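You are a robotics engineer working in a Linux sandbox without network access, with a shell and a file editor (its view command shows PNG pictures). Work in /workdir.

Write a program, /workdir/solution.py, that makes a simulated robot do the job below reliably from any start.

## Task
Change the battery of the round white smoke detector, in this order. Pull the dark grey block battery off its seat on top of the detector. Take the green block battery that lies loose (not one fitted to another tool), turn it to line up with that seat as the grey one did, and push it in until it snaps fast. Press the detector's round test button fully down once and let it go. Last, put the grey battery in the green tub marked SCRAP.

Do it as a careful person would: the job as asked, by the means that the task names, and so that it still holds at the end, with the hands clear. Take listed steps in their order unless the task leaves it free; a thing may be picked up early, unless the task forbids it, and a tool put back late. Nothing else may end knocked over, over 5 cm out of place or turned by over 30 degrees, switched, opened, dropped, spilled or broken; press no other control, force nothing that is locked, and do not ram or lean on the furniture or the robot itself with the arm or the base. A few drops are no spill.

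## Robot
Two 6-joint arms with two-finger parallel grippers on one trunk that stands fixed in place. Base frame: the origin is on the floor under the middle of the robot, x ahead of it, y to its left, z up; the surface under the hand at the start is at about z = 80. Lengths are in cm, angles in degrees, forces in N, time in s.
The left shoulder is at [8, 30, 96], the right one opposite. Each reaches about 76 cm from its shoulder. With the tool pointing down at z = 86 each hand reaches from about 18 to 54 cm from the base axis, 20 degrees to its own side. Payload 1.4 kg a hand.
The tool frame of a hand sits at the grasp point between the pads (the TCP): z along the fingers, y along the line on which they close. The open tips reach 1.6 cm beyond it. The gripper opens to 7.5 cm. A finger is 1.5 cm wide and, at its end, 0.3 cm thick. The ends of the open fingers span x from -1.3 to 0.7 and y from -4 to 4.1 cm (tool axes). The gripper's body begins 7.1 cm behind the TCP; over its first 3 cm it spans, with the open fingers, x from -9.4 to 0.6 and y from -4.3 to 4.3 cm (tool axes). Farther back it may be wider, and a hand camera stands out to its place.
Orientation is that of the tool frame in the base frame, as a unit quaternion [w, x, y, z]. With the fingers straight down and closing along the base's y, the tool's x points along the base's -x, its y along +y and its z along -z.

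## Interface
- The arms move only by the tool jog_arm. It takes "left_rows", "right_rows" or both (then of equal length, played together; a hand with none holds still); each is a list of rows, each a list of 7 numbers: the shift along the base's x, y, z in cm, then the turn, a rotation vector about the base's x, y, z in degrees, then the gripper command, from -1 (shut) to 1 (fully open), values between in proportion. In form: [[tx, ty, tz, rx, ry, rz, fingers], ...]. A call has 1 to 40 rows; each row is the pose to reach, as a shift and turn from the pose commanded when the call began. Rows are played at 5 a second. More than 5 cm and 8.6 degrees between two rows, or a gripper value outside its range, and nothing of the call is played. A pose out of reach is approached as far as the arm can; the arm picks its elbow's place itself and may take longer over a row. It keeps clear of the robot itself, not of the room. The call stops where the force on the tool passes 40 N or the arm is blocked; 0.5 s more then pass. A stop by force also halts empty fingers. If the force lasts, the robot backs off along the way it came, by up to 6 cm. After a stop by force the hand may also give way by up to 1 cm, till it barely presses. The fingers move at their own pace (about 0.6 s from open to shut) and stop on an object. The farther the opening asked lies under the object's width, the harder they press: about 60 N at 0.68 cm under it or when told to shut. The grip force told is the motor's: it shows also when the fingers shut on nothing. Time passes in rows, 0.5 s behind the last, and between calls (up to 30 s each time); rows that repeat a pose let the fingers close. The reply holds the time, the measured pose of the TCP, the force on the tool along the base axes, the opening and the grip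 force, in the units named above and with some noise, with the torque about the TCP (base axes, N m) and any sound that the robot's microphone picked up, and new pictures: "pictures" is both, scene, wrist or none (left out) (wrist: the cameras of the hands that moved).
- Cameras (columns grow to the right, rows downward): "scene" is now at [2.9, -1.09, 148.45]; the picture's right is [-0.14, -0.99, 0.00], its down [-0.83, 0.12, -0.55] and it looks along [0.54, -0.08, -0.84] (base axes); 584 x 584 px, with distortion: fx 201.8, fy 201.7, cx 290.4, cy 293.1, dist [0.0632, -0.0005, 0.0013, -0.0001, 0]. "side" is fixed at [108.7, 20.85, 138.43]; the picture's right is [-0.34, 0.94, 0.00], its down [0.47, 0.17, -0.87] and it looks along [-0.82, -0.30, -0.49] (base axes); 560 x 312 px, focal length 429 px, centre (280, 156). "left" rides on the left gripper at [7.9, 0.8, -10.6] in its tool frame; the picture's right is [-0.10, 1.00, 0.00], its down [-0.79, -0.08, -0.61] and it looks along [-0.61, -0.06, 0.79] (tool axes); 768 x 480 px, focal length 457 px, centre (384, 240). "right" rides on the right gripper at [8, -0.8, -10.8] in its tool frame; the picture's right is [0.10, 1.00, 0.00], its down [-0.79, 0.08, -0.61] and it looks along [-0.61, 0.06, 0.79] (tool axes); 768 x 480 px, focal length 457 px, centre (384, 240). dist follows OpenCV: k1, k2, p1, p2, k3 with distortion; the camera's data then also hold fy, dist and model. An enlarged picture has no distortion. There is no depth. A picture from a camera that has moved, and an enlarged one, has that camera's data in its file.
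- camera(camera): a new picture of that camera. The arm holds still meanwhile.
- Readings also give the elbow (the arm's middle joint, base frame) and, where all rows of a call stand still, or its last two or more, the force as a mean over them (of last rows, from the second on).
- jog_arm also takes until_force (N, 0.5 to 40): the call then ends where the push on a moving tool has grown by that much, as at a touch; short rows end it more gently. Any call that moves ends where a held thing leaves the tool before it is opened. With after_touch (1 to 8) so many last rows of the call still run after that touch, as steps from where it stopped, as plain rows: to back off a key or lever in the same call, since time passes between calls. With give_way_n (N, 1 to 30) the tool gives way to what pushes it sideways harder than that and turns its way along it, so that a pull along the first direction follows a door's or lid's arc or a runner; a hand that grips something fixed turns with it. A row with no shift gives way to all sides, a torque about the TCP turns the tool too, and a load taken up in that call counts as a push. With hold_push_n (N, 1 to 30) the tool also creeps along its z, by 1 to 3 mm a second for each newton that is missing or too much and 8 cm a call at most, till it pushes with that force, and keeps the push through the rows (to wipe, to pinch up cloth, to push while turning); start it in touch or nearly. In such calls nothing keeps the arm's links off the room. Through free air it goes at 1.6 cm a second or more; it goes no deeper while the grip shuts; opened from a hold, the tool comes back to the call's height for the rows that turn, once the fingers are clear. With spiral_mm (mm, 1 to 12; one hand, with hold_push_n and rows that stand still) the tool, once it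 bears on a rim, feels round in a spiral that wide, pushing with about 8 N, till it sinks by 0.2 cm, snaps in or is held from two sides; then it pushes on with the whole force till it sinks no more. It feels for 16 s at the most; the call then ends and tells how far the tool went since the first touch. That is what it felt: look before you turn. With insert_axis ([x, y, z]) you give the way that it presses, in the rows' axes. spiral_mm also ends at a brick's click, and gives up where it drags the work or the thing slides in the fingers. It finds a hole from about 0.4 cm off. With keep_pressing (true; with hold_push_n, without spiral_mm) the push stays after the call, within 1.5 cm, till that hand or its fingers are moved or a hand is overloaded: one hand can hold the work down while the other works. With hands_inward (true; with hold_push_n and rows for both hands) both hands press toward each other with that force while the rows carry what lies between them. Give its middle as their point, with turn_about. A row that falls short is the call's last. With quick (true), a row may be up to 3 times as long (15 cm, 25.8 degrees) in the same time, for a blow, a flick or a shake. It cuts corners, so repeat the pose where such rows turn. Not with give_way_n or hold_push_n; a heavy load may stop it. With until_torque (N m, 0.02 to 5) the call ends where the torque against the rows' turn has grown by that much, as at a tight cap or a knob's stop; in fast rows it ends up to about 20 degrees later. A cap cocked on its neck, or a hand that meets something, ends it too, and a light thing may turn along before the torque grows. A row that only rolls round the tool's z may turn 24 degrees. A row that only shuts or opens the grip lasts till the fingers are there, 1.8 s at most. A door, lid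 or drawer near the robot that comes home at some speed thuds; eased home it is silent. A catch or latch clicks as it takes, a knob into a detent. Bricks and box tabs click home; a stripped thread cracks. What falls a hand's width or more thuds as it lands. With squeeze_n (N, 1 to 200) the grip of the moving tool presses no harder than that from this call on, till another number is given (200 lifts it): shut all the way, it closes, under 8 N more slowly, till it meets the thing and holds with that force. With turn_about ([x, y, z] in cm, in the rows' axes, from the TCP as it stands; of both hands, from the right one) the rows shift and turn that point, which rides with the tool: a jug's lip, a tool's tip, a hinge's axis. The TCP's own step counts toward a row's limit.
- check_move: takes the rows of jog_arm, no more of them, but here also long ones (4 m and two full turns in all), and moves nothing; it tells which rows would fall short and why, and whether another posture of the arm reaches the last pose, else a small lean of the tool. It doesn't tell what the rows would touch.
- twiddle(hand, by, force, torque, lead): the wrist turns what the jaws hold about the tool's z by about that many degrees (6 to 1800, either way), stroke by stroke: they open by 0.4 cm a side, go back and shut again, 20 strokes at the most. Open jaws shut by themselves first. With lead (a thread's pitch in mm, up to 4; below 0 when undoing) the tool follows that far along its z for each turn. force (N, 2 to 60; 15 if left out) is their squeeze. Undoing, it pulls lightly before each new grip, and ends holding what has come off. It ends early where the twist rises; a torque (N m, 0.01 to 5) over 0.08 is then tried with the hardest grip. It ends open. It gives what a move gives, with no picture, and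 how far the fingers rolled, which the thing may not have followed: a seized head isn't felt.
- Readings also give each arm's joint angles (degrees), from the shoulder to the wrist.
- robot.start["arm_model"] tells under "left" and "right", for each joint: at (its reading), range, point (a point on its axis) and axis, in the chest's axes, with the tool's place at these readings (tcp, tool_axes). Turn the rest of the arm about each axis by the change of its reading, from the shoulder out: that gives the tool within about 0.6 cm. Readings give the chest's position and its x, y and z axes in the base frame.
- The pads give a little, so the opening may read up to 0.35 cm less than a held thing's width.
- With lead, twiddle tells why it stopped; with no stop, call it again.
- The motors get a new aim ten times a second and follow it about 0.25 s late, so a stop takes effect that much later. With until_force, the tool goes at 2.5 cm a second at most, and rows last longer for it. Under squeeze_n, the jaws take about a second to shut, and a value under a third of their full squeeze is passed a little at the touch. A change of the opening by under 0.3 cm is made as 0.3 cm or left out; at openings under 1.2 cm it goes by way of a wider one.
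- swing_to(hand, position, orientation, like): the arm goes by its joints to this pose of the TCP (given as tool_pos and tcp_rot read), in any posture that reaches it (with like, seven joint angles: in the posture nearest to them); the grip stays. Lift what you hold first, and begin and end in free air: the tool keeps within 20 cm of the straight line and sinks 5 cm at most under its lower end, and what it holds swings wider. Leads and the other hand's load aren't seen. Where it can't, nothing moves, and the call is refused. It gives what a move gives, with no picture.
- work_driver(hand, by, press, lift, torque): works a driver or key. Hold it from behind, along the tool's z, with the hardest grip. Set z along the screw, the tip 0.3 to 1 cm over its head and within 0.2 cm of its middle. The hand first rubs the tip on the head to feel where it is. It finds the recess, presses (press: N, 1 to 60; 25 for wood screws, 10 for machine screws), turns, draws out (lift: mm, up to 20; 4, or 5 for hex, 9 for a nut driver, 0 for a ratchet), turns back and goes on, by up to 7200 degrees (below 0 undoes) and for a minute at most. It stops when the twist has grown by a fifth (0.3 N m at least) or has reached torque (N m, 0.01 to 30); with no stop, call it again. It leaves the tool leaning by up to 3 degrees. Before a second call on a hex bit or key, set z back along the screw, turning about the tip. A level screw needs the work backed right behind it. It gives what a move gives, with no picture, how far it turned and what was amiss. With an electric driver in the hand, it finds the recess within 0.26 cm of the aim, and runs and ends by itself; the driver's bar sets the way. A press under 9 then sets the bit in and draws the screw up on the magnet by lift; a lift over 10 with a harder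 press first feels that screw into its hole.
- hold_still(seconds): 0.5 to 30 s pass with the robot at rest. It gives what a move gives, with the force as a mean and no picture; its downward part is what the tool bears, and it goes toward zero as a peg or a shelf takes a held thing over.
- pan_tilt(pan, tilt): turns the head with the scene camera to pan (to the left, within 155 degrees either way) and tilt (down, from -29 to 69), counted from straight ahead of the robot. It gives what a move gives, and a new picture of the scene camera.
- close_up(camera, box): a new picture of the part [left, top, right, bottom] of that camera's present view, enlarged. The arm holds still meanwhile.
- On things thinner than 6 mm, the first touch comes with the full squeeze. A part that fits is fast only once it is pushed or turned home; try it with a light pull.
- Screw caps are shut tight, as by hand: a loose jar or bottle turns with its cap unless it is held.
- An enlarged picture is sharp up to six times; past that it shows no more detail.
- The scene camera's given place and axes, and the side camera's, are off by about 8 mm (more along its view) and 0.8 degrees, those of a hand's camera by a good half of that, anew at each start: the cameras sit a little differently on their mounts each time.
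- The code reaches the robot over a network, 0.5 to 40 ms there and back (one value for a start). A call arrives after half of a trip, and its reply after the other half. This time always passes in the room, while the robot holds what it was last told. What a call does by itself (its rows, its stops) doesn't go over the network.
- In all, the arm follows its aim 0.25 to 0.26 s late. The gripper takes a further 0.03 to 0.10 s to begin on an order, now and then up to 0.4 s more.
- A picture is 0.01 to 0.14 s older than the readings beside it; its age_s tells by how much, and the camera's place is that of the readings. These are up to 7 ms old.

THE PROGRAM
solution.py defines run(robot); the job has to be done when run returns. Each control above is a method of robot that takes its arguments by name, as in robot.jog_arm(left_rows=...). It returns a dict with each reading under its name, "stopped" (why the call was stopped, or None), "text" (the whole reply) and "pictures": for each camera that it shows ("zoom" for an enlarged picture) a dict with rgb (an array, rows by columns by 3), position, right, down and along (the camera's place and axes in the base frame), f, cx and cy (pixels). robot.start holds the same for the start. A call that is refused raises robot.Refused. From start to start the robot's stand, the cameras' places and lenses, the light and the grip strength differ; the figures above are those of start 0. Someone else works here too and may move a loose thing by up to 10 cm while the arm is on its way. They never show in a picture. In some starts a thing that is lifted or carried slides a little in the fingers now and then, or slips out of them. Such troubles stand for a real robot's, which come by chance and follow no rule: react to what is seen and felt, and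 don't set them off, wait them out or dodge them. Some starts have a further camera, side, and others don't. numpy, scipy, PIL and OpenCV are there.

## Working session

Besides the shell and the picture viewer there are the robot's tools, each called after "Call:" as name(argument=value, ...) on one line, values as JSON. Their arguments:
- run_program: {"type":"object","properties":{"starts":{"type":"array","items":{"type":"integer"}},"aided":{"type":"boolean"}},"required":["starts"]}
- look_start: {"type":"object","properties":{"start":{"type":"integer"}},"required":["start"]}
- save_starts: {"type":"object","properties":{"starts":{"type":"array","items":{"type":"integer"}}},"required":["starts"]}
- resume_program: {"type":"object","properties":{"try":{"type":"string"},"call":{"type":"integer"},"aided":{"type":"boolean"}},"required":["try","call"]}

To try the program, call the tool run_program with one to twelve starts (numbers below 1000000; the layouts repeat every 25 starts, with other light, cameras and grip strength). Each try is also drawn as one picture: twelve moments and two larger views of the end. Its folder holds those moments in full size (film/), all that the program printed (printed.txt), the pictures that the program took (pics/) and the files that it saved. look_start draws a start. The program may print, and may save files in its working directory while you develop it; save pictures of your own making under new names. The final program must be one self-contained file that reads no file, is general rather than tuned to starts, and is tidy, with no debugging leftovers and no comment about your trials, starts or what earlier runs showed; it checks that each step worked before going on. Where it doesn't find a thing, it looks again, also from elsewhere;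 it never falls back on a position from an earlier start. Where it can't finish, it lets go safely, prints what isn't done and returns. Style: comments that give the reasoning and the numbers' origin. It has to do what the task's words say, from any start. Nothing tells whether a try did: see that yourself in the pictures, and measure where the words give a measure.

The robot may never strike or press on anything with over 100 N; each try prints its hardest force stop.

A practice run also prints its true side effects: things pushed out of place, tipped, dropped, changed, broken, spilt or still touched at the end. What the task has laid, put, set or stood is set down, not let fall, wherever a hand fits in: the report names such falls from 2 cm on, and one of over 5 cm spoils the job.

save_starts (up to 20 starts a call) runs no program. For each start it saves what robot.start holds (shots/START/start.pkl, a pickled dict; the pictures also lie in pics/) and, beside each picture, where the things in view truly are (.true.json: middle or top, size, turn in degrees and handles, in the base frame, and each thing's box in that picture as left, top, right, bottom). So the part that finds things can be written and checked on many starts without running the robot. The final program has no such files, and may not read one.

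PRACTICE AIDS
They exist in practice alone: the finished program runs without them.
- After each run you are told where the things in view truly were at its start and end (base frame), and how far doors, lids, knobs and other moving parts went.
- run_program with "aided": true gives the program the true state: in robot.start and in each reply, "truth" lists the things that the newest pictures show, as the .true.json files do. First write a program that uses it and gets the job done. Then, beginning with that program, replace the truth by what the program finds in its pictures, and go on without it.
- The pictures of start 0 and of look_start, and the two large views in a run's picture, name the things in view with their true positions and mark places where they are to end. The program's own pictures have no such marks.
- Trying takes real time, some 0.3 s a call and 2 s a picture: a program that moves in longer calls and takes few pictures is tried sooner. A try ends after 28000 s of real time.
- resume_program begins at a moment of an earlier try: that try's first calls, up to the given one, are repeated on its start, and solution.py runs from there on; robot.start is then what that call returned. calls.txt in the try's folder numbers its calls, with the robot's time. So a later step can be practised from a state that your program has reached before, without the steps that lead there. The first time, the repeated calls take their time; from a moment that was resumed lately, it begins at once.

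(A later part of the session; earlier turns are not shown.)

```bash
cd /workdir; ls dev; wc -l dev/p*.py dev/sol.py
```

```text
__pycache__
ana1.py
ana2.py
ana3.py
build.sh
cal1.py
cal2.py
cal3.py
dbg.py
ed.py
exp_drop.py
exp_lag.py
exp_lag2.py
exp_r.py
exp_resume10.py
exp_tol.py
fits.pkl
hold_search.py
kin.py
lg.sh
lib.py
mont.py
mot.py
normal.py
off.py
p1_vision.py
p1b_scene.py
p2_arm.py
p3_job.py
plot.py
scen.py
sol.py
sol_v1.py
sol_v3.py
sol_v4.py
stats.py
t1.py
t10.py
t11.py
t12.py
t13.py
t14.py
t15.py
t16.py
t2.py
t3.py
t4.py
t5.py
t6.py
t7.py
t8.py
t9.py
vis.py
wrap.py
   421 dev/p1_vision.py
   238 dev/p1b_scene.py
   299 dev/p2_arm.py
   706 dev/p3_job.py
    12 dev/plot.py
  1664 dev/sol.py
  3340 total
```

```bash
cd /workdir; cat dev/p3_job.py
```

```text
# -------------------------------------------------------------------------------------- grasps

# axis, sign: the battery's axis along which the fingers close; pitch: as in pitched().
Way = namedtuple("Way", "axis sign pitch")
HANDY = 22            # the pitch at which the arms reach farthest and the camera is well clear
PLAY = 1.4            # the fingers open this much wider than the battery: still clear of the button
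# The hand's bulk beside its fingers: the underside of its body, and of its camera's case. The
# body's far edge gets 1.5 cm more, as that is how much it dips if the hand is a few degrees off.
BULK = np.array([(x, y, -7.1) for x in range(-7, 2, 2) for y in range(-6, 7, 3)]
                + [(-10.5, y, -5.3) for y in range(-6, 7, 2)]
                + [(9.5, y, -9.0) for y in (-3, 0, 3)])


def pitched(pitch):
    """Fingers down, their tips swung ahead by this angle."""
    return turn(-pitch * LEFT) @ DOWN


def by_tip(tip, axes):
    return Pose(tip - TIP * axes[:, 2], axes)


def touching(point, axes):
    """The shut hand with the lower edge of its leaning tips on a point."""
    return Pose(point - axes @ FINGER[3], axes)


def on_top_of(battery, axes):
    return touching(battery.p + extent(battery, UP) * UP, axes)


def bearing(tool):
    """Which way a hand faces, whatever its pitch; 0 is ahead."""
    return np.degrees(np.arctan2(-tool.R[0, 1], tool.R[1, 1]))


def both_fingers(opening):
    """Points all over the fingers, in the tool's axes."""
    vertices = np.r_[FINGER, FINGER_ROOT]
    points = np.linspace(vertices[:, None], vertices, 7).reshape(-1, 3)
    return np.concatenate([finger_points(points, side, opening) for side in (-1, 1)])


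def grasp_on(battery, way):
    """The tool's pose round a battery: the pads on its middle, the tips 4 mm off the ground."""
    across = way.sign * battery.R[:, way.axis]
    ahead = unit(np.cross(across, UP))
    lowest_corner = 0.6 * abs(np.sin(np.radians(way.pitch)))
    tip = (0.01 * way.pitch, 0, 0.4 + lowest_corner - extent(squared(battery, UP), UP))
    return (Pose(battery.p, np.c_[ahead, across, np.cross(ahead, across)])
            @ by_tip(np.array(tip), pitched(way.pitch)))


def opening_for(way):
    return 2 * BATTERY[way.axis] + PLAY


def ways_round(battery):
    """All grasps on a battery, handiest first: across its width, with the hand facing ahead."""
    ways = [Way(axis, sign, pitch) for axis in range(3) if abs(battery.R[2, axis]) < 0.6
            for sign in (1, -1) for pitch in (HANDY, 30, 40, 10, 0, -15, -30)]
    return sorted(ways, key=lambda way: abs(bearing(grasp_on(battery, way)))
                  + 2 * abs(way.pitch - HANDY) + 30 * (way.axis == 0))


def roomiest(options, margin):
    """The first option that leaves the joints 5 degrees to spare, else the roomiest, else None."""
    chosen, most = None, -1
    for option in options:
        spare = margin(option)
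        if spare >= 5:
            return option
        if spare > most:
            chosen, most = option, spare
    return chosen


def reachable(options, margin):
    chosen = roomiest(options, margin)
    if chosen is None:
        raise Setback("no posture of the arm reaches there")
    return chosen


# ----------------------------------------------------------------------------------------- job

PIN_FORCE = 14.0      # the battery holds with about 5 N, and has 2.6 times the pin's leverage
SNAP_FORCE = 20.0     # it snaps in at 12 to 15 N
BUTTON_FORCE = 10.0   # the button bottoms at under 5 N
DRAG_FORCE = 5.0      # well over the 2 N by which the joints' friction makes a push waver
RIM_LIFT = 10.0       # takes a battery over the tub's rim with 3 cm to spare
SETBACKS = 14
WORKPLACE = corners(np.array([16.0, 42.0, 1.0])) + (48, 0, BENCH)      # all that the arms reach


class Job:
    def __init__(self, robot):
        self.link = Link(robot)
        self.arms = self.left, self.right = Arm(self.link, "left"), Arm(self.link, "right")
        self.head, self.scene = Head(self.link), Scene()
        self.front = None                      # the bench surely reaches this far toward the robot
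        self.snapped = self.pressed = self.scrapped = False

    # Looking

    def survey(self):
        """Find everything anew with the head's camera, and what that misses with the hands'."""
        for arm in self.arms:
            self.retire(arm)
        wide = self.head.look(WORKPLACE)
        for thing in (DETECTOR, SCRAP, OLD, NEW):
            if not (self.scene.find(thing, wide, self.head.look)
                    or thing is OLD and self.peer_into_tub()
                    or any(self.seek(arm, thing) for arm in self.arms)):
                raise Setback(f"{thing.name} is not to be seen")
        for arm in self.arms:
            arm.aligned = False
        if self.front is None:                 # things are not stood at the very edge of a bench
            self.front = self.scene[DETECTOR].p[0] - RADIUS - 2.5

    def seek(self, arm, thing):
        """Look over an arm's half of the bench, from nearer and steeper than the head can."""
        self.travel(arm, Pose((36, 20 * arm.side, BENCH + 19), pitched(0)))
        found = self.scene.find(thing, arm.look(WORKPLACE), arm.look)
        self.retire(arm)
        return found

    def peer_into_tub(self):
        """With the hand turned sideways, its camera sees all the floor and three of the rims."""
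        arm = self.right
        poses = [level(self.scene[SCRAP].p, yaw) @ Pose((-6.5, 0, 9.5), pitched(pitch))
                 for yaw in (-90, 90, -60, 60) for pitch in (-10, -20)]
        self.travel(arm, reachable(poses, arm.margin))
        found = self.scene.find_in_tub(self.see_tub(arm))
        self.retire(arm)
        return found

    def see_detector(self, arm, around=None):
        """Find the detector; as it stands level, that also shows how the hand truly leans."""
        view, known = arm.look_past_load(around), self.scene[DETECTOR]
        for thing in BATTERIES:
            if thing is not arm.held and apart(self.scene[thing].p, known.p) < RADIUS:
                view.hide(self.scene[thing].points(corners(BATTERY + 0.2)))
        fit = locate(view, DETECTOR, known, ROUGH, 3.5)
        # Had it been turned by a slot or two, only its lamp and button would show that.
        view = view.reduced(known.p, 1.5 * DETECTOR.detail)
        shares = [refine(view, DETECTOR, fit.pose @ level((0, 0, 0), yaw), NEAR).share
                  for yaw in (0, -30, -15, 15, 30)]
        if fit.share < GOOD or max(shares) > shares[0] + 0.05:
            raise Setback("the detector is not where it was")
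        if arm.aligned:                        # from then on a change means that it was nudged
            known = level((*fit.pose.p[:2], BENCH), heading(fit.pose.R))
        arm.align(fit.pose, known)
        self.scene[DETECTOR] = known

    def see_tub(self, arm):
        """Find the tub, which stands level too; gives the view, set right by that."""
        view = arm.look_past_load()
        fit = locate(view, SCRAP, self.scene[SCRAP], (1.5, 1.5, 1, 3, 3, 3), 4)
        if fit.share < GOOD:
            raise Setback("the tub is not where it was")
        self.scene[SCRAP] = level((*fit.pose.p[:2], BENCH + TUB[2]), heading(fit.pose.R))
        arm.align(fit.pose, self.scene[SCRAP])
        view.camera = self.scene[SCRAP] @ fit.pose.inverse() @ view.camera
        return view

    def see_battery(self, arm, thing, spread, radius):
        def is_likely(fit, share):
            return (fit.share > share and has_colour(view, thing, fit.pose)
                    and (in_tub or fit.shown * fit.share > 0.95
                         or fit.shown > 0.5 and self.scene.is_resting(fit.pose)))

        view, known = arm.look(), self.scene[thing]
        sought, in_tub = self.scene.masked(view, thing, known.p), self.scene.in_tub(known.p)
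        if in_tub and not view.shows(view.project(known.p)):   # from low down the wall may hide it
            return
        fit = locate(view, sought, known, spread, radius)
        if not is_likely(fit, SURE):           # it may lie on another face, or lean on something
            fits = [locate(view, sought, known @ stance, TUMBLED, 3.5) for stance in STANCES]
            fits = [other for other in fits if is_likely(other, GOOD + 0.1 if in_tub else SURE)]
            if is_likely(fit, GOOD + 0.1):
                fits.append(fit._replace(share=fit.share + 0.08))
            if not fits:
                raise Setback(f"{thing.name} is not where it was")
            fit = best(fits)
        # Glare on its top can cost a battery its far edge, and so a few degrees of tilt.
        lying = squared(fit.pose, UP)
        seen = lying if np.linalg.norm((lying - fit.pose)[3:]) < 6 else fit.pose
        if in_tub:                             # too little of the rim shows here to steer by that
            seen = self.scene.grounded(view, thing, fit.pose)
            self.scene[SCRAP] = self.scene[SCRAP].shifted((seen.p - known.p) * [1, 1, 0])
        self.scene[thing] = seen
        if not seen.is_near(known, 2.2, 12):
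            self.scene.note(view, thing, seen)
            del arm.tried[-1:]                 # that pose was not at fault
            raise Surprise(f"{thing.name} lies otherwise than expected")

    # Moving with an empty hand

    def travel(self, arm, pose, opening=OPEN):
        """Up, across while the fingers are set, and down; their tips pass 2 cm over the tub."""
        now, height = arm.pose(), BENCH + 11
        if now.p[2] < height - 1.5:
            arm.via(now.raised(height - now.p[2]))
        arm.opening = opening
        if pose.p[2] < height - 1.5:
            arm.via(pose.raised(height - pose.p[2]), 4)
        arm.go(pose, 3)

    def retire(self, arm):
        """Park a hand high and outside, where it hides nothing of the bench from the head."""
        park = level((33, 40 * arm.side, BENCH + 20), 10 * arm.side) @ Pose(R=pitched(10))
        if np.linalg.norm(park.p - arm.pose().p) > 5:
            self.travel(arm, park)
            # Friction leaves it up to 0.5 cm and 1 degree behind; more, and the aim is miscounted.
            if not arm.aim.is_near(arm.reading(), 0.8, 2):
                arm.aim = arm.reading()

    def first_look(self, arm):
        """See the detector from behind and above, where its slots, lamp and button all show.

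        The hand may yet be 3 cm and 8 degrees off; if the near slots are cut off, it backs away.
        """
        def look_from(back, height):
            aside, yaws = (2, (0, -15, -30)) if arm is self.left else (-4, (15, 25, 40))
            spot = self.scene[DETECTOR].p + (-back, aside, TOP + height)
            poses = [Pose(spot, turn(yaw * UP) @ pitched(pitch))
                     for pitch in (25, 35) for yaw in yaws]
            self.travel(arm, reachable(poses, arm.margin))
            self.see_detector(arm)

        try:
            look_from(8.5, 6.5)
        except Setback:
            look_from(13, 8)

    def call_up(self, arm):
        """Give one arm the bench to itself, with its readings checked."""
        self.retire(self.right if arm is self.left else self.left)
        if not arm.aligned:
            self.first_look(arm)

    # Handling a battery

    def room(self, arm, thing, battery, tool, lift=5.0, drag=0.0):
        """What a hand at a battery has to spare, in degrees of the joints; 2 mm count as 5.

        On the bench, its camera must also see the battery as it comes down.
        """
        if any(tool.is_near(other, 2, 5) for other in arm.tried):
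            return -np.inf
        opening = 0.0 if drag else 2 * extent(battery, tool.R[:, 1]) + PLAY
        hand = tool.points(np.r_[both_fingers(opening), BULK])
        if self.scene.in_tub(battery.p):
            gap = room_in_tub(self.scene[SCRAP].local(hand)).min() / 3     # it is seen from afar
        else:
            eye = tool.raised(2).points(arm.whole.camera.p)
            sight = np.concatenate(np.linspace(eye, battery.points(corners(0.6 * BATTERY)))[:-6])
            gap = min(self.scene.gap(np.r_[hand, sight], thing), hand[:, 2].min() - BENCH)
        return 25 * gap if gap < -0.1 else min(25 * gap, arm.margin(tool, drag, lift))

    def way_to_take(self, arm, thing, battery, handiest=None):
        """A grasp that also lifts a battery over the tub's rim; or None.

        In the tub, fingers that lean back would come down on other scrap with their broad fronts.
        """
        ways = [way for way in ways_round(battery)[:handiest]
                if way.pitch >= 0 or not self.scene.in_tub(battery.p)]
        return roomiest(ways, lambda way: self.room(arm, thing, battery, grasp_on(battery, way),
                                                    lift=RIM_LIFT))

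    def come_over(self, arm, thing, tool_at, opening):
        """Stop above the tool's pose at a battery, and see where that battery truly lies."""
        arm.tried.append(tool_at(self.scene[thing]))
        if self.scene.in_tub(self.scene[thing].p):
            self.travel(arm, arm.tried[-1] @ Pose((-1.5, 0, -9)))
            self.see_battery(arm, thing, ROUGH, 2)
            arm.opening = opening
            arm.settle(tool_at(self.scene[thing]).raised(7.5), 0.2)    # the tips just over the rim
        else:
            self.call_up(arm)
            self.travel(arm, tool_at(self.scene[thing]).raised(4.5), opening)
            self.see_battery(arm, thing, ROUGH, 3.5)

    def approach(self, arm, thing, way):
        """Come down to just over a battery with the fingers set, and take a last look."""
        arm.opening = opening_for(way)
        arm.settle(grasp_on(self.scene[thing], way).raised(2.2), 0.2, 1.5)
        self.see_battery(arm, thing, NEAR, 1.5)

    def close_on(self, arm, thing, way):
        width = 2 * BATTERY[way.axis]
        arm.settle(grasp_on(self.scene[thing], way), 0.12)
        grasp = squared(arm.pose().inverse() @ self.scene[thing], LEFT)
        arm.fingers(0.0)
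        if not width - 0.45 < arm.width() < width + 0.2:       # the pads give up to 0.35 cm
            raise Setback(f"the fingers did not close properly on {thing.name}")
        arm.held, arm.grasp = thing, Pose(grasp.p * [1, 0, 1], grasp.R)    # the pads centre it
        arm.tried.clear()

    def pick(self, arm, thing, way):
        self.come_over(arm, thing, lambda battery: grasp_on(battery, way), opening_for(way))
        self.approach(arm, thing, way)
        self.close_on(arm, thing, way)

    def carry(self, arm, battery):
        """Bring the held battery over a pose: low, in case it slips, and not over the button."""
        now = arm.load()
        step = (battery - now) * [1, 1, 0, 1, 1, 1]
        length = np.linalg.norm(step[:3]) + 1e-9
        along = step[:3] / length
        beside = np.cross(UP, along) * np.sign(along[1])       # the side toward the robot
        to_button = self.scene[DETECTOR].points(BUTTON) - now.p
        path = [now, now + step]
< truncated lines 317-381 >
...3) for y in range(-16, 21, 3)]
        for point in sorted(points, key=lambda point: apart(point, detector + liked)):
            place = turned.shifted(point + extent(turned, UP) * UP)
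            rest = squared(place, UP)
            if (self.scene.gap(point, thing) > 4.4
                    and self.room(arm, thing, place, place @ grasp.inverse()) > 4
                    and self.way_to_take(taker, thing, rest, handiest=4)):
                return place
        return None

    def move_aside(self, thing):
        """Lay a battery on free bench; it is picked up first unless a hand holds it already."""
        holder = next((arm for arm in self.arms if arm.held), None)
        if holder:
            battery, grips = holder.load(), [(holder, None, holder.pose())]
        elif self.scene.in_tub(self.scene[thing].p):
            return self.drag_clear(thing)
        else:
            battery = self.scene[thing]
            grips = [(arm, way, grasp_on(battery, way))
                     for arm in self.arms for way in ways_round(battery)]
            grips = [grip for grip in grips if self.room(grip[0], thing, battery, grip[2]) > 2]
        plans = [(cost + 0.5 * rank, arm, way, tool.inverse() @ battery, turned)
                 for rank, (arm, way, tool) in enumerate(grips)
                 for cost, turned in self.turnings(thing, battery, tool)]
        for _, arm, way, grasp, turned in sorted(plans, key=lambda plan: plan[0]):
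            place = self.free_place(arm, thing, grasp, turned)
            if place:
                break
        else:
            if holder:
                raise Setback(f"there is no room to lay {thing.name} aside")
            return self.drag_clear(thing)
        if way:
            self.pick(arm, thing, way)
        self.carry(arm, place)
        self.set_down(arm, place)

    def drag_plan(self, thing):
        """An arm, the axes of its hand, and a shift that takes a battery to where it is freer."""
        def room(arm, axes, shift):
            stages = (battery.shifted(share * shift) for share in (0, 0.5, 1))
            return min(self.room(arm, thing, stage, on_top_of(stage, axes), 4, DRAG_FORCE)
                       for stage in stages)

        def gap(points):
            if scene.in_tub(battery.p):
                return room_in_tub(scene[SCRAP].local(points)).min()
            return scene.gap(points, thing)

        def merit(shift):                      # away from other things, and toward the robot
            return min(gap(battery.p + shift), 6) - 0.4 * shift[0]

        scene, battery = self.scene, self.scene[thing]
        body = battery.points(corners(BATTERY))
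        body = np.linspace(body[:, None], body, 5).reshape(-1, 3)
        shifts = [length * turn(yaw * UP) @ AHEAD for yaw in range(0, 360, 30) for length in (3, 5)]
        for shift in sorted(shifts, key=merit, reverse=True):
            gaps = [gap(body + share * shift) for share in np.linspace(0, 1, 8)]
            if battery.p[0] + shift[0] > self.front and min(gaps) > min(gaps[0], 1) - 0.1:
                plan = roomiest([(arm, turn(yaw * UP) @ pitched(pitch), shift)
                                 for pitch in (25, 35, 45) for yaw in (0, -20, 20, -40, 40, -60, 60)
                                 for arm in (self.right, self.left)], lambda plan: room(*plan))
                if plan:
                    return plan
        raise Setback(f"{thing.name} lies where the fingers cannot get at it")

    def drag_clear(self, thing):
        """Slide a battery that lies too near a wall, or too far off, under the shut finger tips."""
        arm, axes, shift = self.drag_plan(thing)
        self.come_over(arm, thing, lambda battery: on_top_of(battery, axes), 0.0)
        arm.touch_down(on_top_of(self.scene[thing], axes), doubt=0.3)
        anchor = arm.reading()
        arm.push(anchor, DRAG_FORCE)
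        # The arm gives about 2 cm before the battery begins to slide.
        arm.push(anchor.shifted(shift + 2 * unit(shift)), DRAG_FORCE, 0.5)
        arm.push(arm.reading(), 0)
        self.scene[thing] = self.scene[thing].shifted(shift)

    def take(self, arm, thing, suitable_way):
        """Pick a battery up, after laying it anew for as long as no grasp suits its next use."""
        for _ in range(6):                     # after a tumble it may need two rolls and two turns
            way = suitable_way()
            if way:
                return self.pick(arm, thing, way)
            self.move_aside(thing)
            self.survey()
        raise Setback(f"{thing.name} cannot be laid to suit the {arm.name} hand")

    # Step 1: the old battery comes off

    def pin_detector(self):
        """Press the shut right fingers on the detector's top, clear of button and battery.

        They lean by 45 degrees to come in from the right, under and beside the left hand.
        """
        arm = self.right
        self.retire(self.left)
        self.first_look(arm)
        pins = [by_tip(np.array([-3.3, -0.5, TOP + 0.2]),
                       turn(45 * turn(azimuth * UP) @ -LEFT) @ turn(yaw * UP) @ DOWN)
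                for azimuth, yaw in ((72, -5), (60, -5), (85, 5), (50, -15))]
        pin = reachable(pins, lambda pin: arm.margin(self.scene[DETECTOR] @ pin, PIN_FORCE))
        arm.opening = 0.0
        arm.go((self.scene[DETECTOR] @ pin).raised(5))
        arm.go((self.scene[DETECTOR] @ pin).raised(2), 1.5)
        self.see_detector(arm)
        arm.touch_down(self.scene[DETECTOR] @ pin)
        anchor = arm.reading()
        arm.push(anchor, PIN_FORCE)
        return anchor

    def pull_off(self, thing):
        """Pull a battery off the seat; it ends in the left hand, 2 cm over it."""
        arm, scene = self.left, self.scene
        in_detector = scene[DETECTOR].inverse() @ scene[thing]
        way = reachable([Way(1, sign, pitch) for pitch in (25, 30, 35, 40, 15) for sign in (1, -1)],
                        lambda way: arm.margin(grasp_on(scene[thing], way), lift=3))
        pinned = self.pin_detector()
        self.first_look(arm)
        scene[thing] = scene[DETECTOR] @ in_detector
        self.approach(arm, thing, way)
        self.close_on(arm, thing, way)
        anchor, start = arm.reading(), arm.pose()
        self.link.sounds.clear()
        for pull in range(4, 17, 2):           # by small steps, as the hand leaps when it gives
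            arm.push(anchor, -pull)
            if self.link.heard("pop") or arm.pose().p[2] > start.p[2] + 2:
                break
        else:
            raise Setback(f"{thing.name} does not come off")
        arm.go(start.raised(2.0))
        self.right.push(pinned, 0)
        self.right.via(self.right.pose().shifted((-1, -3, 4)))
        self.retire(self.right)
        self.right.aligned = False             # its readings were set right for a slanting hand

    def take_off_old(self):
        if self.scene.on_seat(OLD):
            self.pull_off(OLD)
        if self.left.held or apart(self.scene[OLD].p, self.scene[DETECTOR].p) < RADIUS + 2:
            self.move_aside(OLD)

    # Step 2: the new battery goes on

    def way_to_fit(self):
        """A grasp that takes the green battery as it lies and also pushes it home; or None."""
        arm, battery, seat = self.left, self.scene[NEW], self.scene.seat()
        if between(battery.R[:, 2], UP) > 10:
            return None
        return roomiest(
            [Way(1, sign, pitch) for pitch in (HANDY, 30, 15, 40) for sign in (1, -1)],
            lambda way: min(self.room(arm, NEW, battery, grasp_on(battery, way)),
                            arm.margin(grasp_on(seat, way), SNAP_FORCE, lift=2)))

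    def miss(self, arm):
        """How the held battery lies against the seat, from close-ups of both."""
        arm.see_load()
        body = corners(np.array([RADIUS, RADIUS, TOP / 2])) + TOP / 2 * UP
        self.see_detector(arm, self.scene[DETECTOR].points(body))
        return arm.load() - self.scene.seat()

    def push_home(self, arm):
        """Line the held battery up just over the seat, which grips within 4 mm, and push.

        The camera judges least well along its view, so further tries shift along the seat.
        """
        def over_seat(height):
            return arm.holding(self.scene.seat() @ Pose(((0, 0, -0.2, 0.2)[pushes % 4], 0, height)))

        self.miss(arm)
        pushes = 0
        for _ in range(9):
            arm.settle(over_seat(0.8), 0.1, 0.5)
            if self.miss(arm)[2] < 0.1 and pushes:             # the detector has come up with it
                return arm.touch_down(arm.holding(self.scene.seat()))
            arm.settle(over_seat(0.55), 0.08, 0.5)
            arm.go(over_seat(0.1), 0.3)
            miss = self.miss(arm)
            if np.linalg.norm(miss[:2]) < 0.3 + 0.05 * pushes and np.linalg.norm(miss[3:]) < 2.5:
                anchor, pushes = arm.reading(), pushes + 1
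                self.link.sounds.clear()
                arm.push(anchor, SNAP_FORCE + pushes - 1)
                arm.push(anchor, 1)
                if self.link.heard("snap"):
                    return None
        raise Setback("the green battery does not snap fast")

    def is_fitted(self):
        askew = np.linalg.norm((self.scene[NEW] - self.scene.seat())[3:])
        return self.snapped and self.scene.on_seat(NEW) and askew < 6

    def fit_new(self):
        arm = self.left
        if self.is_fitted():
            return
        self.take_off_old()
        if self.snapped and self.scene.on_seat(NEW):
            self.pull_off(NEW)
        else:
            self.take(arm, NEW, self.way_to_fit)
        self.snapped = False
        self.carry(arm, self.scene.seat())
        self.push_home(arm)
        self.snapped = True
        self.release(arm)
        self.see_detector(arm)
        self.scene[NEW] = self.scene.seat()
        self.see_battery(arm, NEW, NEAR, 1.5)
        if not self.is_fitted():
            raise Setback("the green battery does not sit in line with the seat")

    # Step 3: the test button

    def press_button(self):
        """One stroke from well above: the button is light, so any correction near it is a press."""
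        arm, scene = self.left, self.scene
        if self.pressed:
            return

        def on_button(axes):
            return touching(scene[DETECTOR].points(BUTTON), axes)

        def is_down():
            self.see_detector(arm)
            tip = arm.pose().points(FINGER[3]) - scene[DETECTOR].points(BUTTON)
            return np.linalg.norm(tip[:2]) < 0.8 and tip[2] < -0.25    # it travels 4 mm

        self.call_up(arm)
        axes = reachable([turn(yaw * UP) @ pitched(pitch)
                          for yaw in (0, -20, 20, -40) for pitch in (25, 32, 40)],
                         lambda axes: arm.margin(on_button(axes), BUTTON_FORCE, lift=2))
        self.travel(arm, on_button(axes).shifted((-3, 0, 4.5)))
        self.see_detector(arm)
        arm.opening = 0.0
        arm.via(on_button(axes).raised(2.5))
        self.link.sounds.clear()
        try:
            arm.settle(on_button(axes).raised(1.7), 0.2)
            arm.go(on_button(axes), 0.5)
            anchor = arm.reading()
            for force in (BUTTON_FORCE, 1.5 * BUTTON_FORCE):
                arm.push(anchor, force)
                self.pressed = self.link.heard("click") or is_down()
                if self.pressed:
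                    break
            arm.push(anchor, 0)                # or the slanting aim would drag the detector along
            arm.via(on_button(axes).raised(4), 1.5)
        finally:
            self.pressed |= self.link.heard("click")           # whatever else, never a second time
        if not self.pressed:
            raise Setback("the button did not go down")

    # Step 4: the old battery goes in the tub

    def scrap_old(self):
        arm, scene = self.right, self.scene
        self.scrapped &= scene.in_tub(scene[OLD].p)
        if self.scrapped:
            return
        # One that has slipped into the tub is taken up again too, to be set down properly.
        self.take(arm, OLD, lambda: self.way_to_take(arm, OLD, scene[OLD]))
        # In the tub's axes, on the middle of its floor. A lower camera would meet the rim.
        poses = [Pose(R=turn(yaw * UP) @ pitched(HANDY) @ arm.grasp.R)
                 for yaw in (0, 20, -20, 45, -45, 90, -90)]
        lying = reachable([pose.raised(TUB_FLOOR - TUB[2] + extent(pose, UP)) for pose in poses],
                          lambda pose: arm.margin(arm.holding(scene[SCRAP] @ pose), lift=RIM_LIFT))
        self.carry(arm, scene[SCRAP] @ lying.shifted(AHEAD))
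        view = self.see_tub(arm)
        fingers = arm.holding(lying).points(both_fingers(arm.width() + PLAY))
        place = scene[SCRAP] @ lying.shifted(scene.free_floor(view, lying, fingers))
        over = arm.holding(place.raised(8.5))
        arm.via(over, 2)
        self.set_down(arm, place)
        self.scrapped = True
        arm.via(over)
        arm.via(Pose(over.p + (-3, 0, 2), pitched(10)))        # from here the camera sees that spot
        if scene.grey_in_tub(self.see_tub(arm)) is None:
            raise Setback("the grey battery does not show in the tub")

    # The whole

    def let_go(self):
        """Take any push off, and put a held battery back where it came from."""
        for arm in self.arms:
            if np.linalg.norm(arm.aim.p - arm.reading().p) > 1.5:
                arm.command(arm.reading())
        for arm in self.arms:
            if not arm.held:
                if arm.opening == 0 and arm.width() > 1:
                    arm.fingers(min(arm.width() + PLAY, OPEN))
            elif np.linalg.norm(self.scene[arm.held].p - arm.load().p) < 0.5:
                self.release(arm)
            else:
                self.carry(arm, self.scene[arm.held])
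                self.set_down(arm, self.scene[arm.held])

    def work(self):
        steps = [("pull off the grey battery", self.take_off_old),
                 ("snap in the green battery", self.fit_new),
                 ("press the test button", self.press_button),
                 ("put the grey battery in the tub", self.scrap_old)]
        surveyed, setbacks = False, 0
        while steps and setbacks < SETBACKS:
            try:
                self.let_go()
                if not surveyed:
                    self.survey()
                    surveyed = True
                steps[0][1]()
                print("done:", steps.pop(0)[0])
            except (Setback, ValueError, cv2.error) as setback:    # the last two: a useless picture
                print("setback:", setback)
                surveyed, setbacks = surveyed and isinstance(setback, Surprise), setbacks + 1
        try:
            self.let_go()
            for arm in self.arms:
                self.retire(arm)
        except Setback as setback:
            print("setback:", setback)
        for name, _ in steps:
            print("NOT DONE:", name)


def run(robot):
    Job(robot).work()
```

```bash
cd /workdir; sed -n 314,385p dev/p3_job.py; cat dev/p2_arm.py
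```

```text
        beside = np.cross(UP, along) * np.sign(along[1])       # the side toward the robot
        to_button = self.scene[DETECTOR].points(BUTTON) - now.p
        path = [now, now + step]
        if 0 < to_button @ along < length and abs(to_button @ beside) < 3.7:
            shares = np.clip((to_button @ along + np.array([-2.5, 2.5])) / length, 0, 1)
            shift = (to_button @ beside + 3.7) * beside
            path[1:1] = [(now + share * step).shifted(shift) for share in shares]
        swept = np.concatenate([(start + share * (end - start)).points(corners(BATTERY))
                                for start, end in zip(path, path[1:])
                                for share in np.linspace(0, 1, 16)])
        # It may slide down by 1.5 cm in the fingers; the tub would be dragged along unfelt.
        clear = 3.0 if self.scene.in_tub(now.p) or self.scene.in_tub(battery.p) else 1.5
        lift = max(BENCH + clear - swept[:, 2].min(), 0)
        while self.scene.gap(swept + lift * UP, arm.held) < clear:
            lift += 0.2
        for waypoint in path[0 if lift > 0.3 else 1:-1]:
            arm.via(arm.holding(waypoint.raised(lift)), 1.5)
        arm.go(arm.holding(path[-1].raised(lift)))

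    def release(self, arm):
        """Open the fingers where they are, and lift them clear."""
        resting = arm.pose()
        self.scene[arm.held], arm.held = squared(arm.load(), UP), None
        arm.command(arm.reading().raised(-0.2))        # or the hand would drop as it lets go
        arm.fingers(min(arm.width() + PLAY, OPEN))
        arm.via(resting.raised(3), 1.0)

    def set_down(self, arm, battery):
        arm.touch_down(arm.holding(battery), doubt=1.5)
        self.release(arm)

    def disorder(self, battery):
        """How far the green battery lies from fitting; each roll that it needs outweighs any turn.

        The left hand swings farthest when it faces right, and then brings the left side up.
        """
        ahead, _, top = squared(battery, UP).R.T
        if top[2] > 0.5:
            return between(ahead, self.scene.seat().R[:, 0])
        if top[2] > -0.5:
            return 200 + between(top, LEFT)
        return 400 + min(between(ahead, AHEAD), between(ahead, -AHEAD))

    def turnings(self, thing, battery, tool):
        """How a grasp may turn a battery before letting go of it, each with a cost in degrees.

        The hand can also swing the green one by 70 degrees about the pads, from where it tips
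        onto its next face; but not so far as to stand it on end.
        """
        flat = squared(battery, UP)
        pivot = flat.R @ battery.R.T @ tool.R[:, 1]
        for roll in (0, 70, -70) if thing is NEW and flat.R[2, 2] < 0.5 else (0,):
            swing = turn(roll * pivot)
            too_low = between(swing @ tool.R[:, 2], -UP) > 47          # its bulk meets the bench
            if too_low or roll and abs((swing @ flat.R)[2, 0]) > 0.5:
                continue
            for yaw in range(-150, 151, 15):
                turned = Pose(R=turn(yaw * UP) @ swing @ flat.R)
                if abs(bearing(tool) + yaw) < 120:             # the wrist turns no farther
                    yield 0.1 * abs(yaw) + (self.disorder(turned) if thing is NEW else 0), turned

    def free_place(self, arm, thing, grasp, turned):
        """Where this arm can lay a battery so turned, for the arm that needs it next; or None."""
        detector = self.scene[DETECTOR].p
        # The grey one waits between detector and tub, the green one where the left arm is freest.
        taker, liked = (self.right, (-5, -10, 0)) if thing is OLD else (self.left, (-8, 14, 0))
        points = [np.array([self.front + x, detector[1] + y, BENCH])
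                  for x in range(0, 10, 3) for y in range(-16, 21, 3)]
        for point in sorted(points, key=lambda point: apart(point, detector + liked)):
            place = turned.shifted(point + extent(turned, UP) * UP)
            rest = squared(place, UP)
            if (self.scene.gap(point, thing) > 4.4


# ---------------------------------------------------------------------------------------- arms

STIFFNESS = np.array([80, 80, 80, 10, 10, 10.0])         # N m a radian, from pushing on the bench
STICKING = np.array([0.25, 0.85, 0.6, 0.4, 0.4, 0.3])    # degrees of lag before a joint gives way
DOWN = np.diag([-1.0, 1.0, -1.0])                        # fingers down, closing along y
OPEN = 7.5
ELBOW, STRAIGHT = 2, 14.0                                # that joint, and its angle when stretched
STRETCH = 9.5         # an arm lets off when it is 12 cm from its aim; readings may be 2.5 cm off


class Setback(Exception):
    """A step went wrong; the scene has to be looked at anew before it is tried again."""


class Surprise(Setback):
    """A thing was seen to lie otherwise than planned for; it is enough to plan again."""


class Link:
    """The robot, with its newest readings and what it has heard."""

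    def __init__(self, robot):
        self.robot, self.readings, self.sounds = robot, robot.start, []

    def call(self, control, **arguments):
        try:
            reply = getattr(self.robot, control)(**arguments)
        except self.robot.Refused as refusal:
            raise Setback(f"{control} was refused: {refusal}") from None
        if "left_tool_pos" in reply:
            self.readings = reply
        self.sounds += re.findall(r"heard: (.*)", reply.get("text", ""))
        return reply

    def heard(self, sound):
        return any(sound in entry for entry in self.sounds)


class Head:
    """The head's camera, turned to the bench; its close-ups have no distortion."""

    def __init__(self, link):
        self.link = link
        self.whole = View.of(link.call("pan_tilt", pan=0, tilt=55)["pictures"]["scene"])

    def look(self, around):
        reply = self.link.call("close_up", camera="scene", box=self.whole.box_around(around))
        return View.of(reply["pictures"]["zoom"])


class Chain:
    """An arm's joints, after robot.start["arm_model"]."""

    def __init__(self, model, chest):
        used = np.any(model["axis"], axis=1)
        self.axes, self.points, self.home, self.range = (
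            np.array(model[key], float)[used] for key in ("axis", "point", "at", "range"))
        self.range[ELBOW, 0] = STRAIGHT + 8
        self.chest = chest
        self.tool = Pose(model["tcp"], turn(angles(np.transpose(model["tool_axes"]))))

    def forward(self, joints):
        """The tool's pose, and how it changes with each degree of each joint."""
        frame, axes, points = self.chest, [], []
        turns = turn(unit(self.axes) * (joints - self.home)[:, None])
        for axis, point, matrix in zip(self.axes, self.points, turns):
            axes.append(frame.R @ axis)
            points.append(frame.points(point))
            frame = frame @ Pose(point - matrix @ point, matrix)
        tool = frame @ self.tool
        return tool, np.c_[np.radians(np.cross(axes, tool.p - points)), axes].T

    def solve(self, pose):
        """Joint angles for a pose, whatever their limits; None if the arm is too short."""
        joints = self.home.copy()
        for _ in range(30):
            tool, effect = self.forward(joints)
            miss = pose - tool
            if np.abs(miss).max() < 1e-3:
                return joints
            step = np.linalg.lstsq(effect, miss, rcond=None)[0]
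            joints += step * min(1, 20 / np.abs(step).max())
        return None

    def elbow(self, pose):
        joints = self.solve(pose)
        return STRAIGHT if joints is None else joints[ELBOW]

    def wind_up(self, joints, push):
        """How far beyond these angles to aim for a downward push at the finger tips.

        The joints are springs of unequal strength, so aiming straight down would skid.
        """
        tool, effect = self.forward(joints)
        force = -push * UP
        load = np.r_[np.degrees(force) / 100, np.cross(TIP / 100 * tool.R[:, 2], force)]
        return np.degrees(effect.T @ load / STIFFNESS)


class Arm:
    """One arm. Its poses are in the head camera's frame, which the readings are corrected to."""

    def __init__(self, link, name):
        self.link, self.name, self.side = link, name, 1 if name == "left" else -1
        start = link.readings
        chest = Pose(start["chest position"], np.transpose(start["chest axes"]))
        self.chain = Chain(start["arm_model"][name], chest)
        self.aim = self.reading()              # the pose last commanded: rows count from it
        self.opening = OPEN
        self.held, self.grasp = None, None     # a thing in the fingers, and its pose in the tool
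        self.offset, self.twist = np.zeros(3), np.eye(3)       # from the readings to the truth
        self.aligned = False
        self.tried = []                        # tool poses that have not led to a grasp
        self.mount = Fit(Pose(), 0.0, 0.0)     # where the hand's camera sees its own tool
        self.whole = None                      # that camera's whole view, in the tool's axes
        self.take_in(start["pictures"][name])

    def reading(self):
        w, x, y, z = self.link.readings[self.name + "_tcp_rot"]
        return Pose(self.link.readings[self.name + "_tool_pos"],
                    Rotation.from_quat([x, y, z, w]).as_matrix())

    def pose(self):
        reading = self.reading()
        return Pose(reading.p + self.offset, self.twist @ reading.R)

    def as_read(self, pose):
        return Pose(pose.p - self.offset, self.twist.T @ pose.R)

    def width(self):
        return self.link.readings[self.name + "_width"]

    def load(self):
        return self.pose() @ self.grasp

    def holding(self, battery):
        """The tool's pose that has the held battery at this one."""
        return battery @ self.grasp.inverse()

    def margin(self, pose, push=0.0, lift=0.0):
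        """Degrees that the joints have to spare here, also when pushing down or lifted.

        Those of the elbow count only a quarter: the arm is unsteady well before it is straight.
        """
        joints, lifted = (self.chain.solve(self.as_read(pose.raised(up))) for up in (0, lift))
        if joints is None or lifted is None:
            return -np.inf
        used = np.array([joints, joints + self.chain.wind_up(joints, push), lifted])
        spare = np.minimum(used - self.chain.range[:, 0], self.chain.range[:, 1] - used)
        spare[:, ELBOW] /= 4
        return spare.min()

    # Moving

    def paced(self, step, pace):
        """The shares of a straight step that its rows reach: at most pace cm and 6 degrees apart.

        If a nearly straight elbow turns fast, the hand strays from its reading by several
        centimetres for a second or two. At 0.7 degrees a row it does not, however straight.
        """
        shares = np.linspace(0, 1, 17)
        elbow = np.array([self.chain.elbow(self.aim + share * step) for share in shares])
        allowed = np.interp(np.minimum(elbow[1:], elbow[:-1]), (25, 45, 70), (0.7, 2, 5))
        even = max(np.linalg.norm(step[:3]) / pace, np.linalg.norm(step[3:]) / 6) * np.diff(shares)
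        rows = np.r_[0, np.cumsum(np.maximum(even, np.abs(np.diff(elbow)) / allowed))]
        return np.interp(np.linspace(0, rows[-1], int(rows[-1]) + 2)[1:], rows, shares)

    def command(self, aim, pace=2.5, rest=1):
        """Jog straight to an aim, and repeat the last row to come to rest."""
        step = aim - self.aim
        path = [self.aim + share * step for share in self.paced(step, pace)] + rest * [aim]
        while path:
            leg, path = path[:40], path[40:]
            rows = [[*map(float, pose - self.aim), 2 * self.opening / OPEN - 1] for pose in leg]
            reply = self.link.call("jog_arm", **{self.name + "_rows": rows})
            # After a stop the robot aims at where it is; a row out of reach is its call's last.
            stopped, short = reply["stopped"], re.search(r"out of reach\D*(\d+)", reply["text"])
            self.aim = self.reading() if stopped else leg[int(short[1]) - 1 if short else -1]
            if self.held and self.width() < 1.2:               # a battery is 1.7 at its thinnest
                thing, self.held = self.held, None
                raise Setback(f"{thing.name} slipped out of the {self.name} hand")
            if stopped:
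                raise Setback(f"the {self.name} arm stopped: {stopped}")
            if short and not aim.is_near(self.aim, 2, 6):
                raise Setback(f"the {self.name} arm does not reach that far")

    def fingers(self, opening):
        self.opening = opening
        self.command(self.aim, rest=3)

    def go(self, pose, pace=2.5):
        """Move to a pose, aiming past it by the lag that friction and sag will leave.

        The present lag is kept, except that a joint which has to turn back is first relieved
        of it. Only 0.4 of its sticking is added, as more makes it overshoot.
        """
        target, now = self.as_read(pose), self.reading()
        joints = self.chain.solve(target)
        if joints is None:
            raise Setback(f"the {self.name} arm does not reach that far")
        effect = self.chain.forward(joints)[1]
        way, lag = np.linalg.solve(effect, np.c_[target - now, self.aim - now]).T
        lag = np.clip(lag, -2.2 * STICKING, 2.2 * STICKING)
        due = np.clip(way / (0.25 * STICKING), -1, 1)
        lag += due * np.maximum(0.4 * STICKING - np.sign(way) * lag, 0)
        self.command(target + effect @ lag, pace)

    def via(self, pose, pace=2.5):
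        """Go by a waypoint, drawn in toward the shoulder as far as the arm's reach demands."""
        inward = unit((self.chain.chest.points(self.chain.points[0]) - pose.p) * [1, 1, 0])
        nearer = (pose.shifted(step * inward) for step in range(12))
        self.go(next((near for near in nearer if self.margin(near) > 0), pose), pace)

    def settle(self, pose, within=0.1, pace=1.0):
        """Correct until the tool is this near sideways, and twice that in height."""
        for _ in range(6):
            self.go(pose, pace)
            miss = pose - self.pose()
            if (np.linalg.norm(miss[:2]) < within and abs(miss[2]) < 2 * within
                    and np.linalg.norm(miss[3:]) < 8 * within):
                return
        if np.linalg.norm(miss[:3]) > 0.8:
            raise Setback(f"the {self.name} hand does not get to its place")

    def touch_down(self, pose, doubt=0.0):
        """Lower the tool till it rests on something near this pose, with 2 to 3 N.

        The force reading is mostly friction at that level; but the arm gives about 3 mm a
        newton, so a touch shows plainly as a tool that no longer follows its aim.
        """
        self.settle(pose.raised(doubt + 0.7), 0.15)
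        self.go(pose.raised(doubt), 0.5)
        heights = [self.reading().p[2]]
        while len(heights) < 3 or heights[-3] - heights[-1] > 0.2:
            if self.pose().p[2] < pose.p[2] - 1.5:
                raise Setback(f"the {self.name} hand finds nothing to rest on")
            self.command(self.aim.raised(-0.35), rest=0)
            heights.append(self.reading().p[2])

    def push(self, anchor, force, pace=1.0):
        """Push down (or pull up, below 0) with so many newtons, from a reading at rest."""
        joints = self.chain.solve(anchor)
        if joints is None:
            raise Setback(f"the {self.name} arm is stretched too far")
        wind, rest = self.chain.wind_up(joints, force), self.chain.forward(joints)[0]
        stretch = np.linalg.norm(self.chain.forward(joints + wind)[0].p - rest.p)
        wind *= STRETCH / max(stretch, STRETCH)
        self.command(anchor + (self.chain.forward(joints + wind)[0] - rest), pace)

    # Seeing

    def look(self, around=None):
        """A view from the hand's camera: the whole one, or a close-up of these points."""
        if around is None:
            picture = self.link.call("camera", camera=self.name)["pictures"][self.name]
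            self.take_in(picture)
        else:
            box = self.whole.box_around(self.mount.pose.points(self.pose().local(around)))
            picture = self.link.call("close_up", camera=self.name, box=box)["pictures"]["zoom"]
        view = View.of(picture, self.pose() @ (self.reading() @ self.mount.pose).inverse())
        for side in (-1, 1):
            for part in (FINGER[1:], np.r_[FINGER[[0, 1, 5]], FINGER_ROOT]):
                view.hide(self.pose().points(finger_points(part, side, self.width())))
        view.hide(self.pose().points(RACKS))
        return view

    def take_in(self, picture):
        """The camera sits up to 1 cm off its given place; the open fingers show how."""
        self.whole = View.of(picture, self.reading().inverse())
        if self.width() > OPEN - 0.05 and self.mount.share < 0.95:
            sight = unit(self.whole.camera.p)
            guesses = [Pose(depth * sight) for depth in np.arange(-1.6, 1.7, 0.4)]
            fits = [refine(self.whole, FINGERS, start, (1, 1, 1, 0.4, 0.4, 0.4))
                    for start in search(self.whole, FINGERS, guesses, 1.6)[:2]]
            self.mount = best([self.mount, *fits])

    def look_past_load(self, around=None):
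        view = self.look(around)
        if self.held:
            view.hide(self.load().points(corners(BATTERY)))
        return view

    def see_load(self):
        """Find the held battery anew, as it can slide and pivot between the pads."""
        view = self.look(self.load().points(corners(BATTERY + 1.2)))
        view.camera = self.pose().inverse() @ view.camera
        fit = locate(view, self.held, self.grasp, (0.8, 0.1, 0.8, 1, 8, 1), 1.5)
        if fit.share < GOOD:
            raise Setback(f"{self.held.name} cannot be made out in the fingers")
        self.grasp = fit.pose

    def align(self, seen, known):
        """Correct the readings so that the detector, as seen, stands level where it is known."""
        in_tool = self.pose().inverse() @ seen
        self.twist = known.R @ seen.R.T @ self.twist
        self.offset = self.offset + known.p - (self.pose() @ in_tool).p
        self.aligned = True
```

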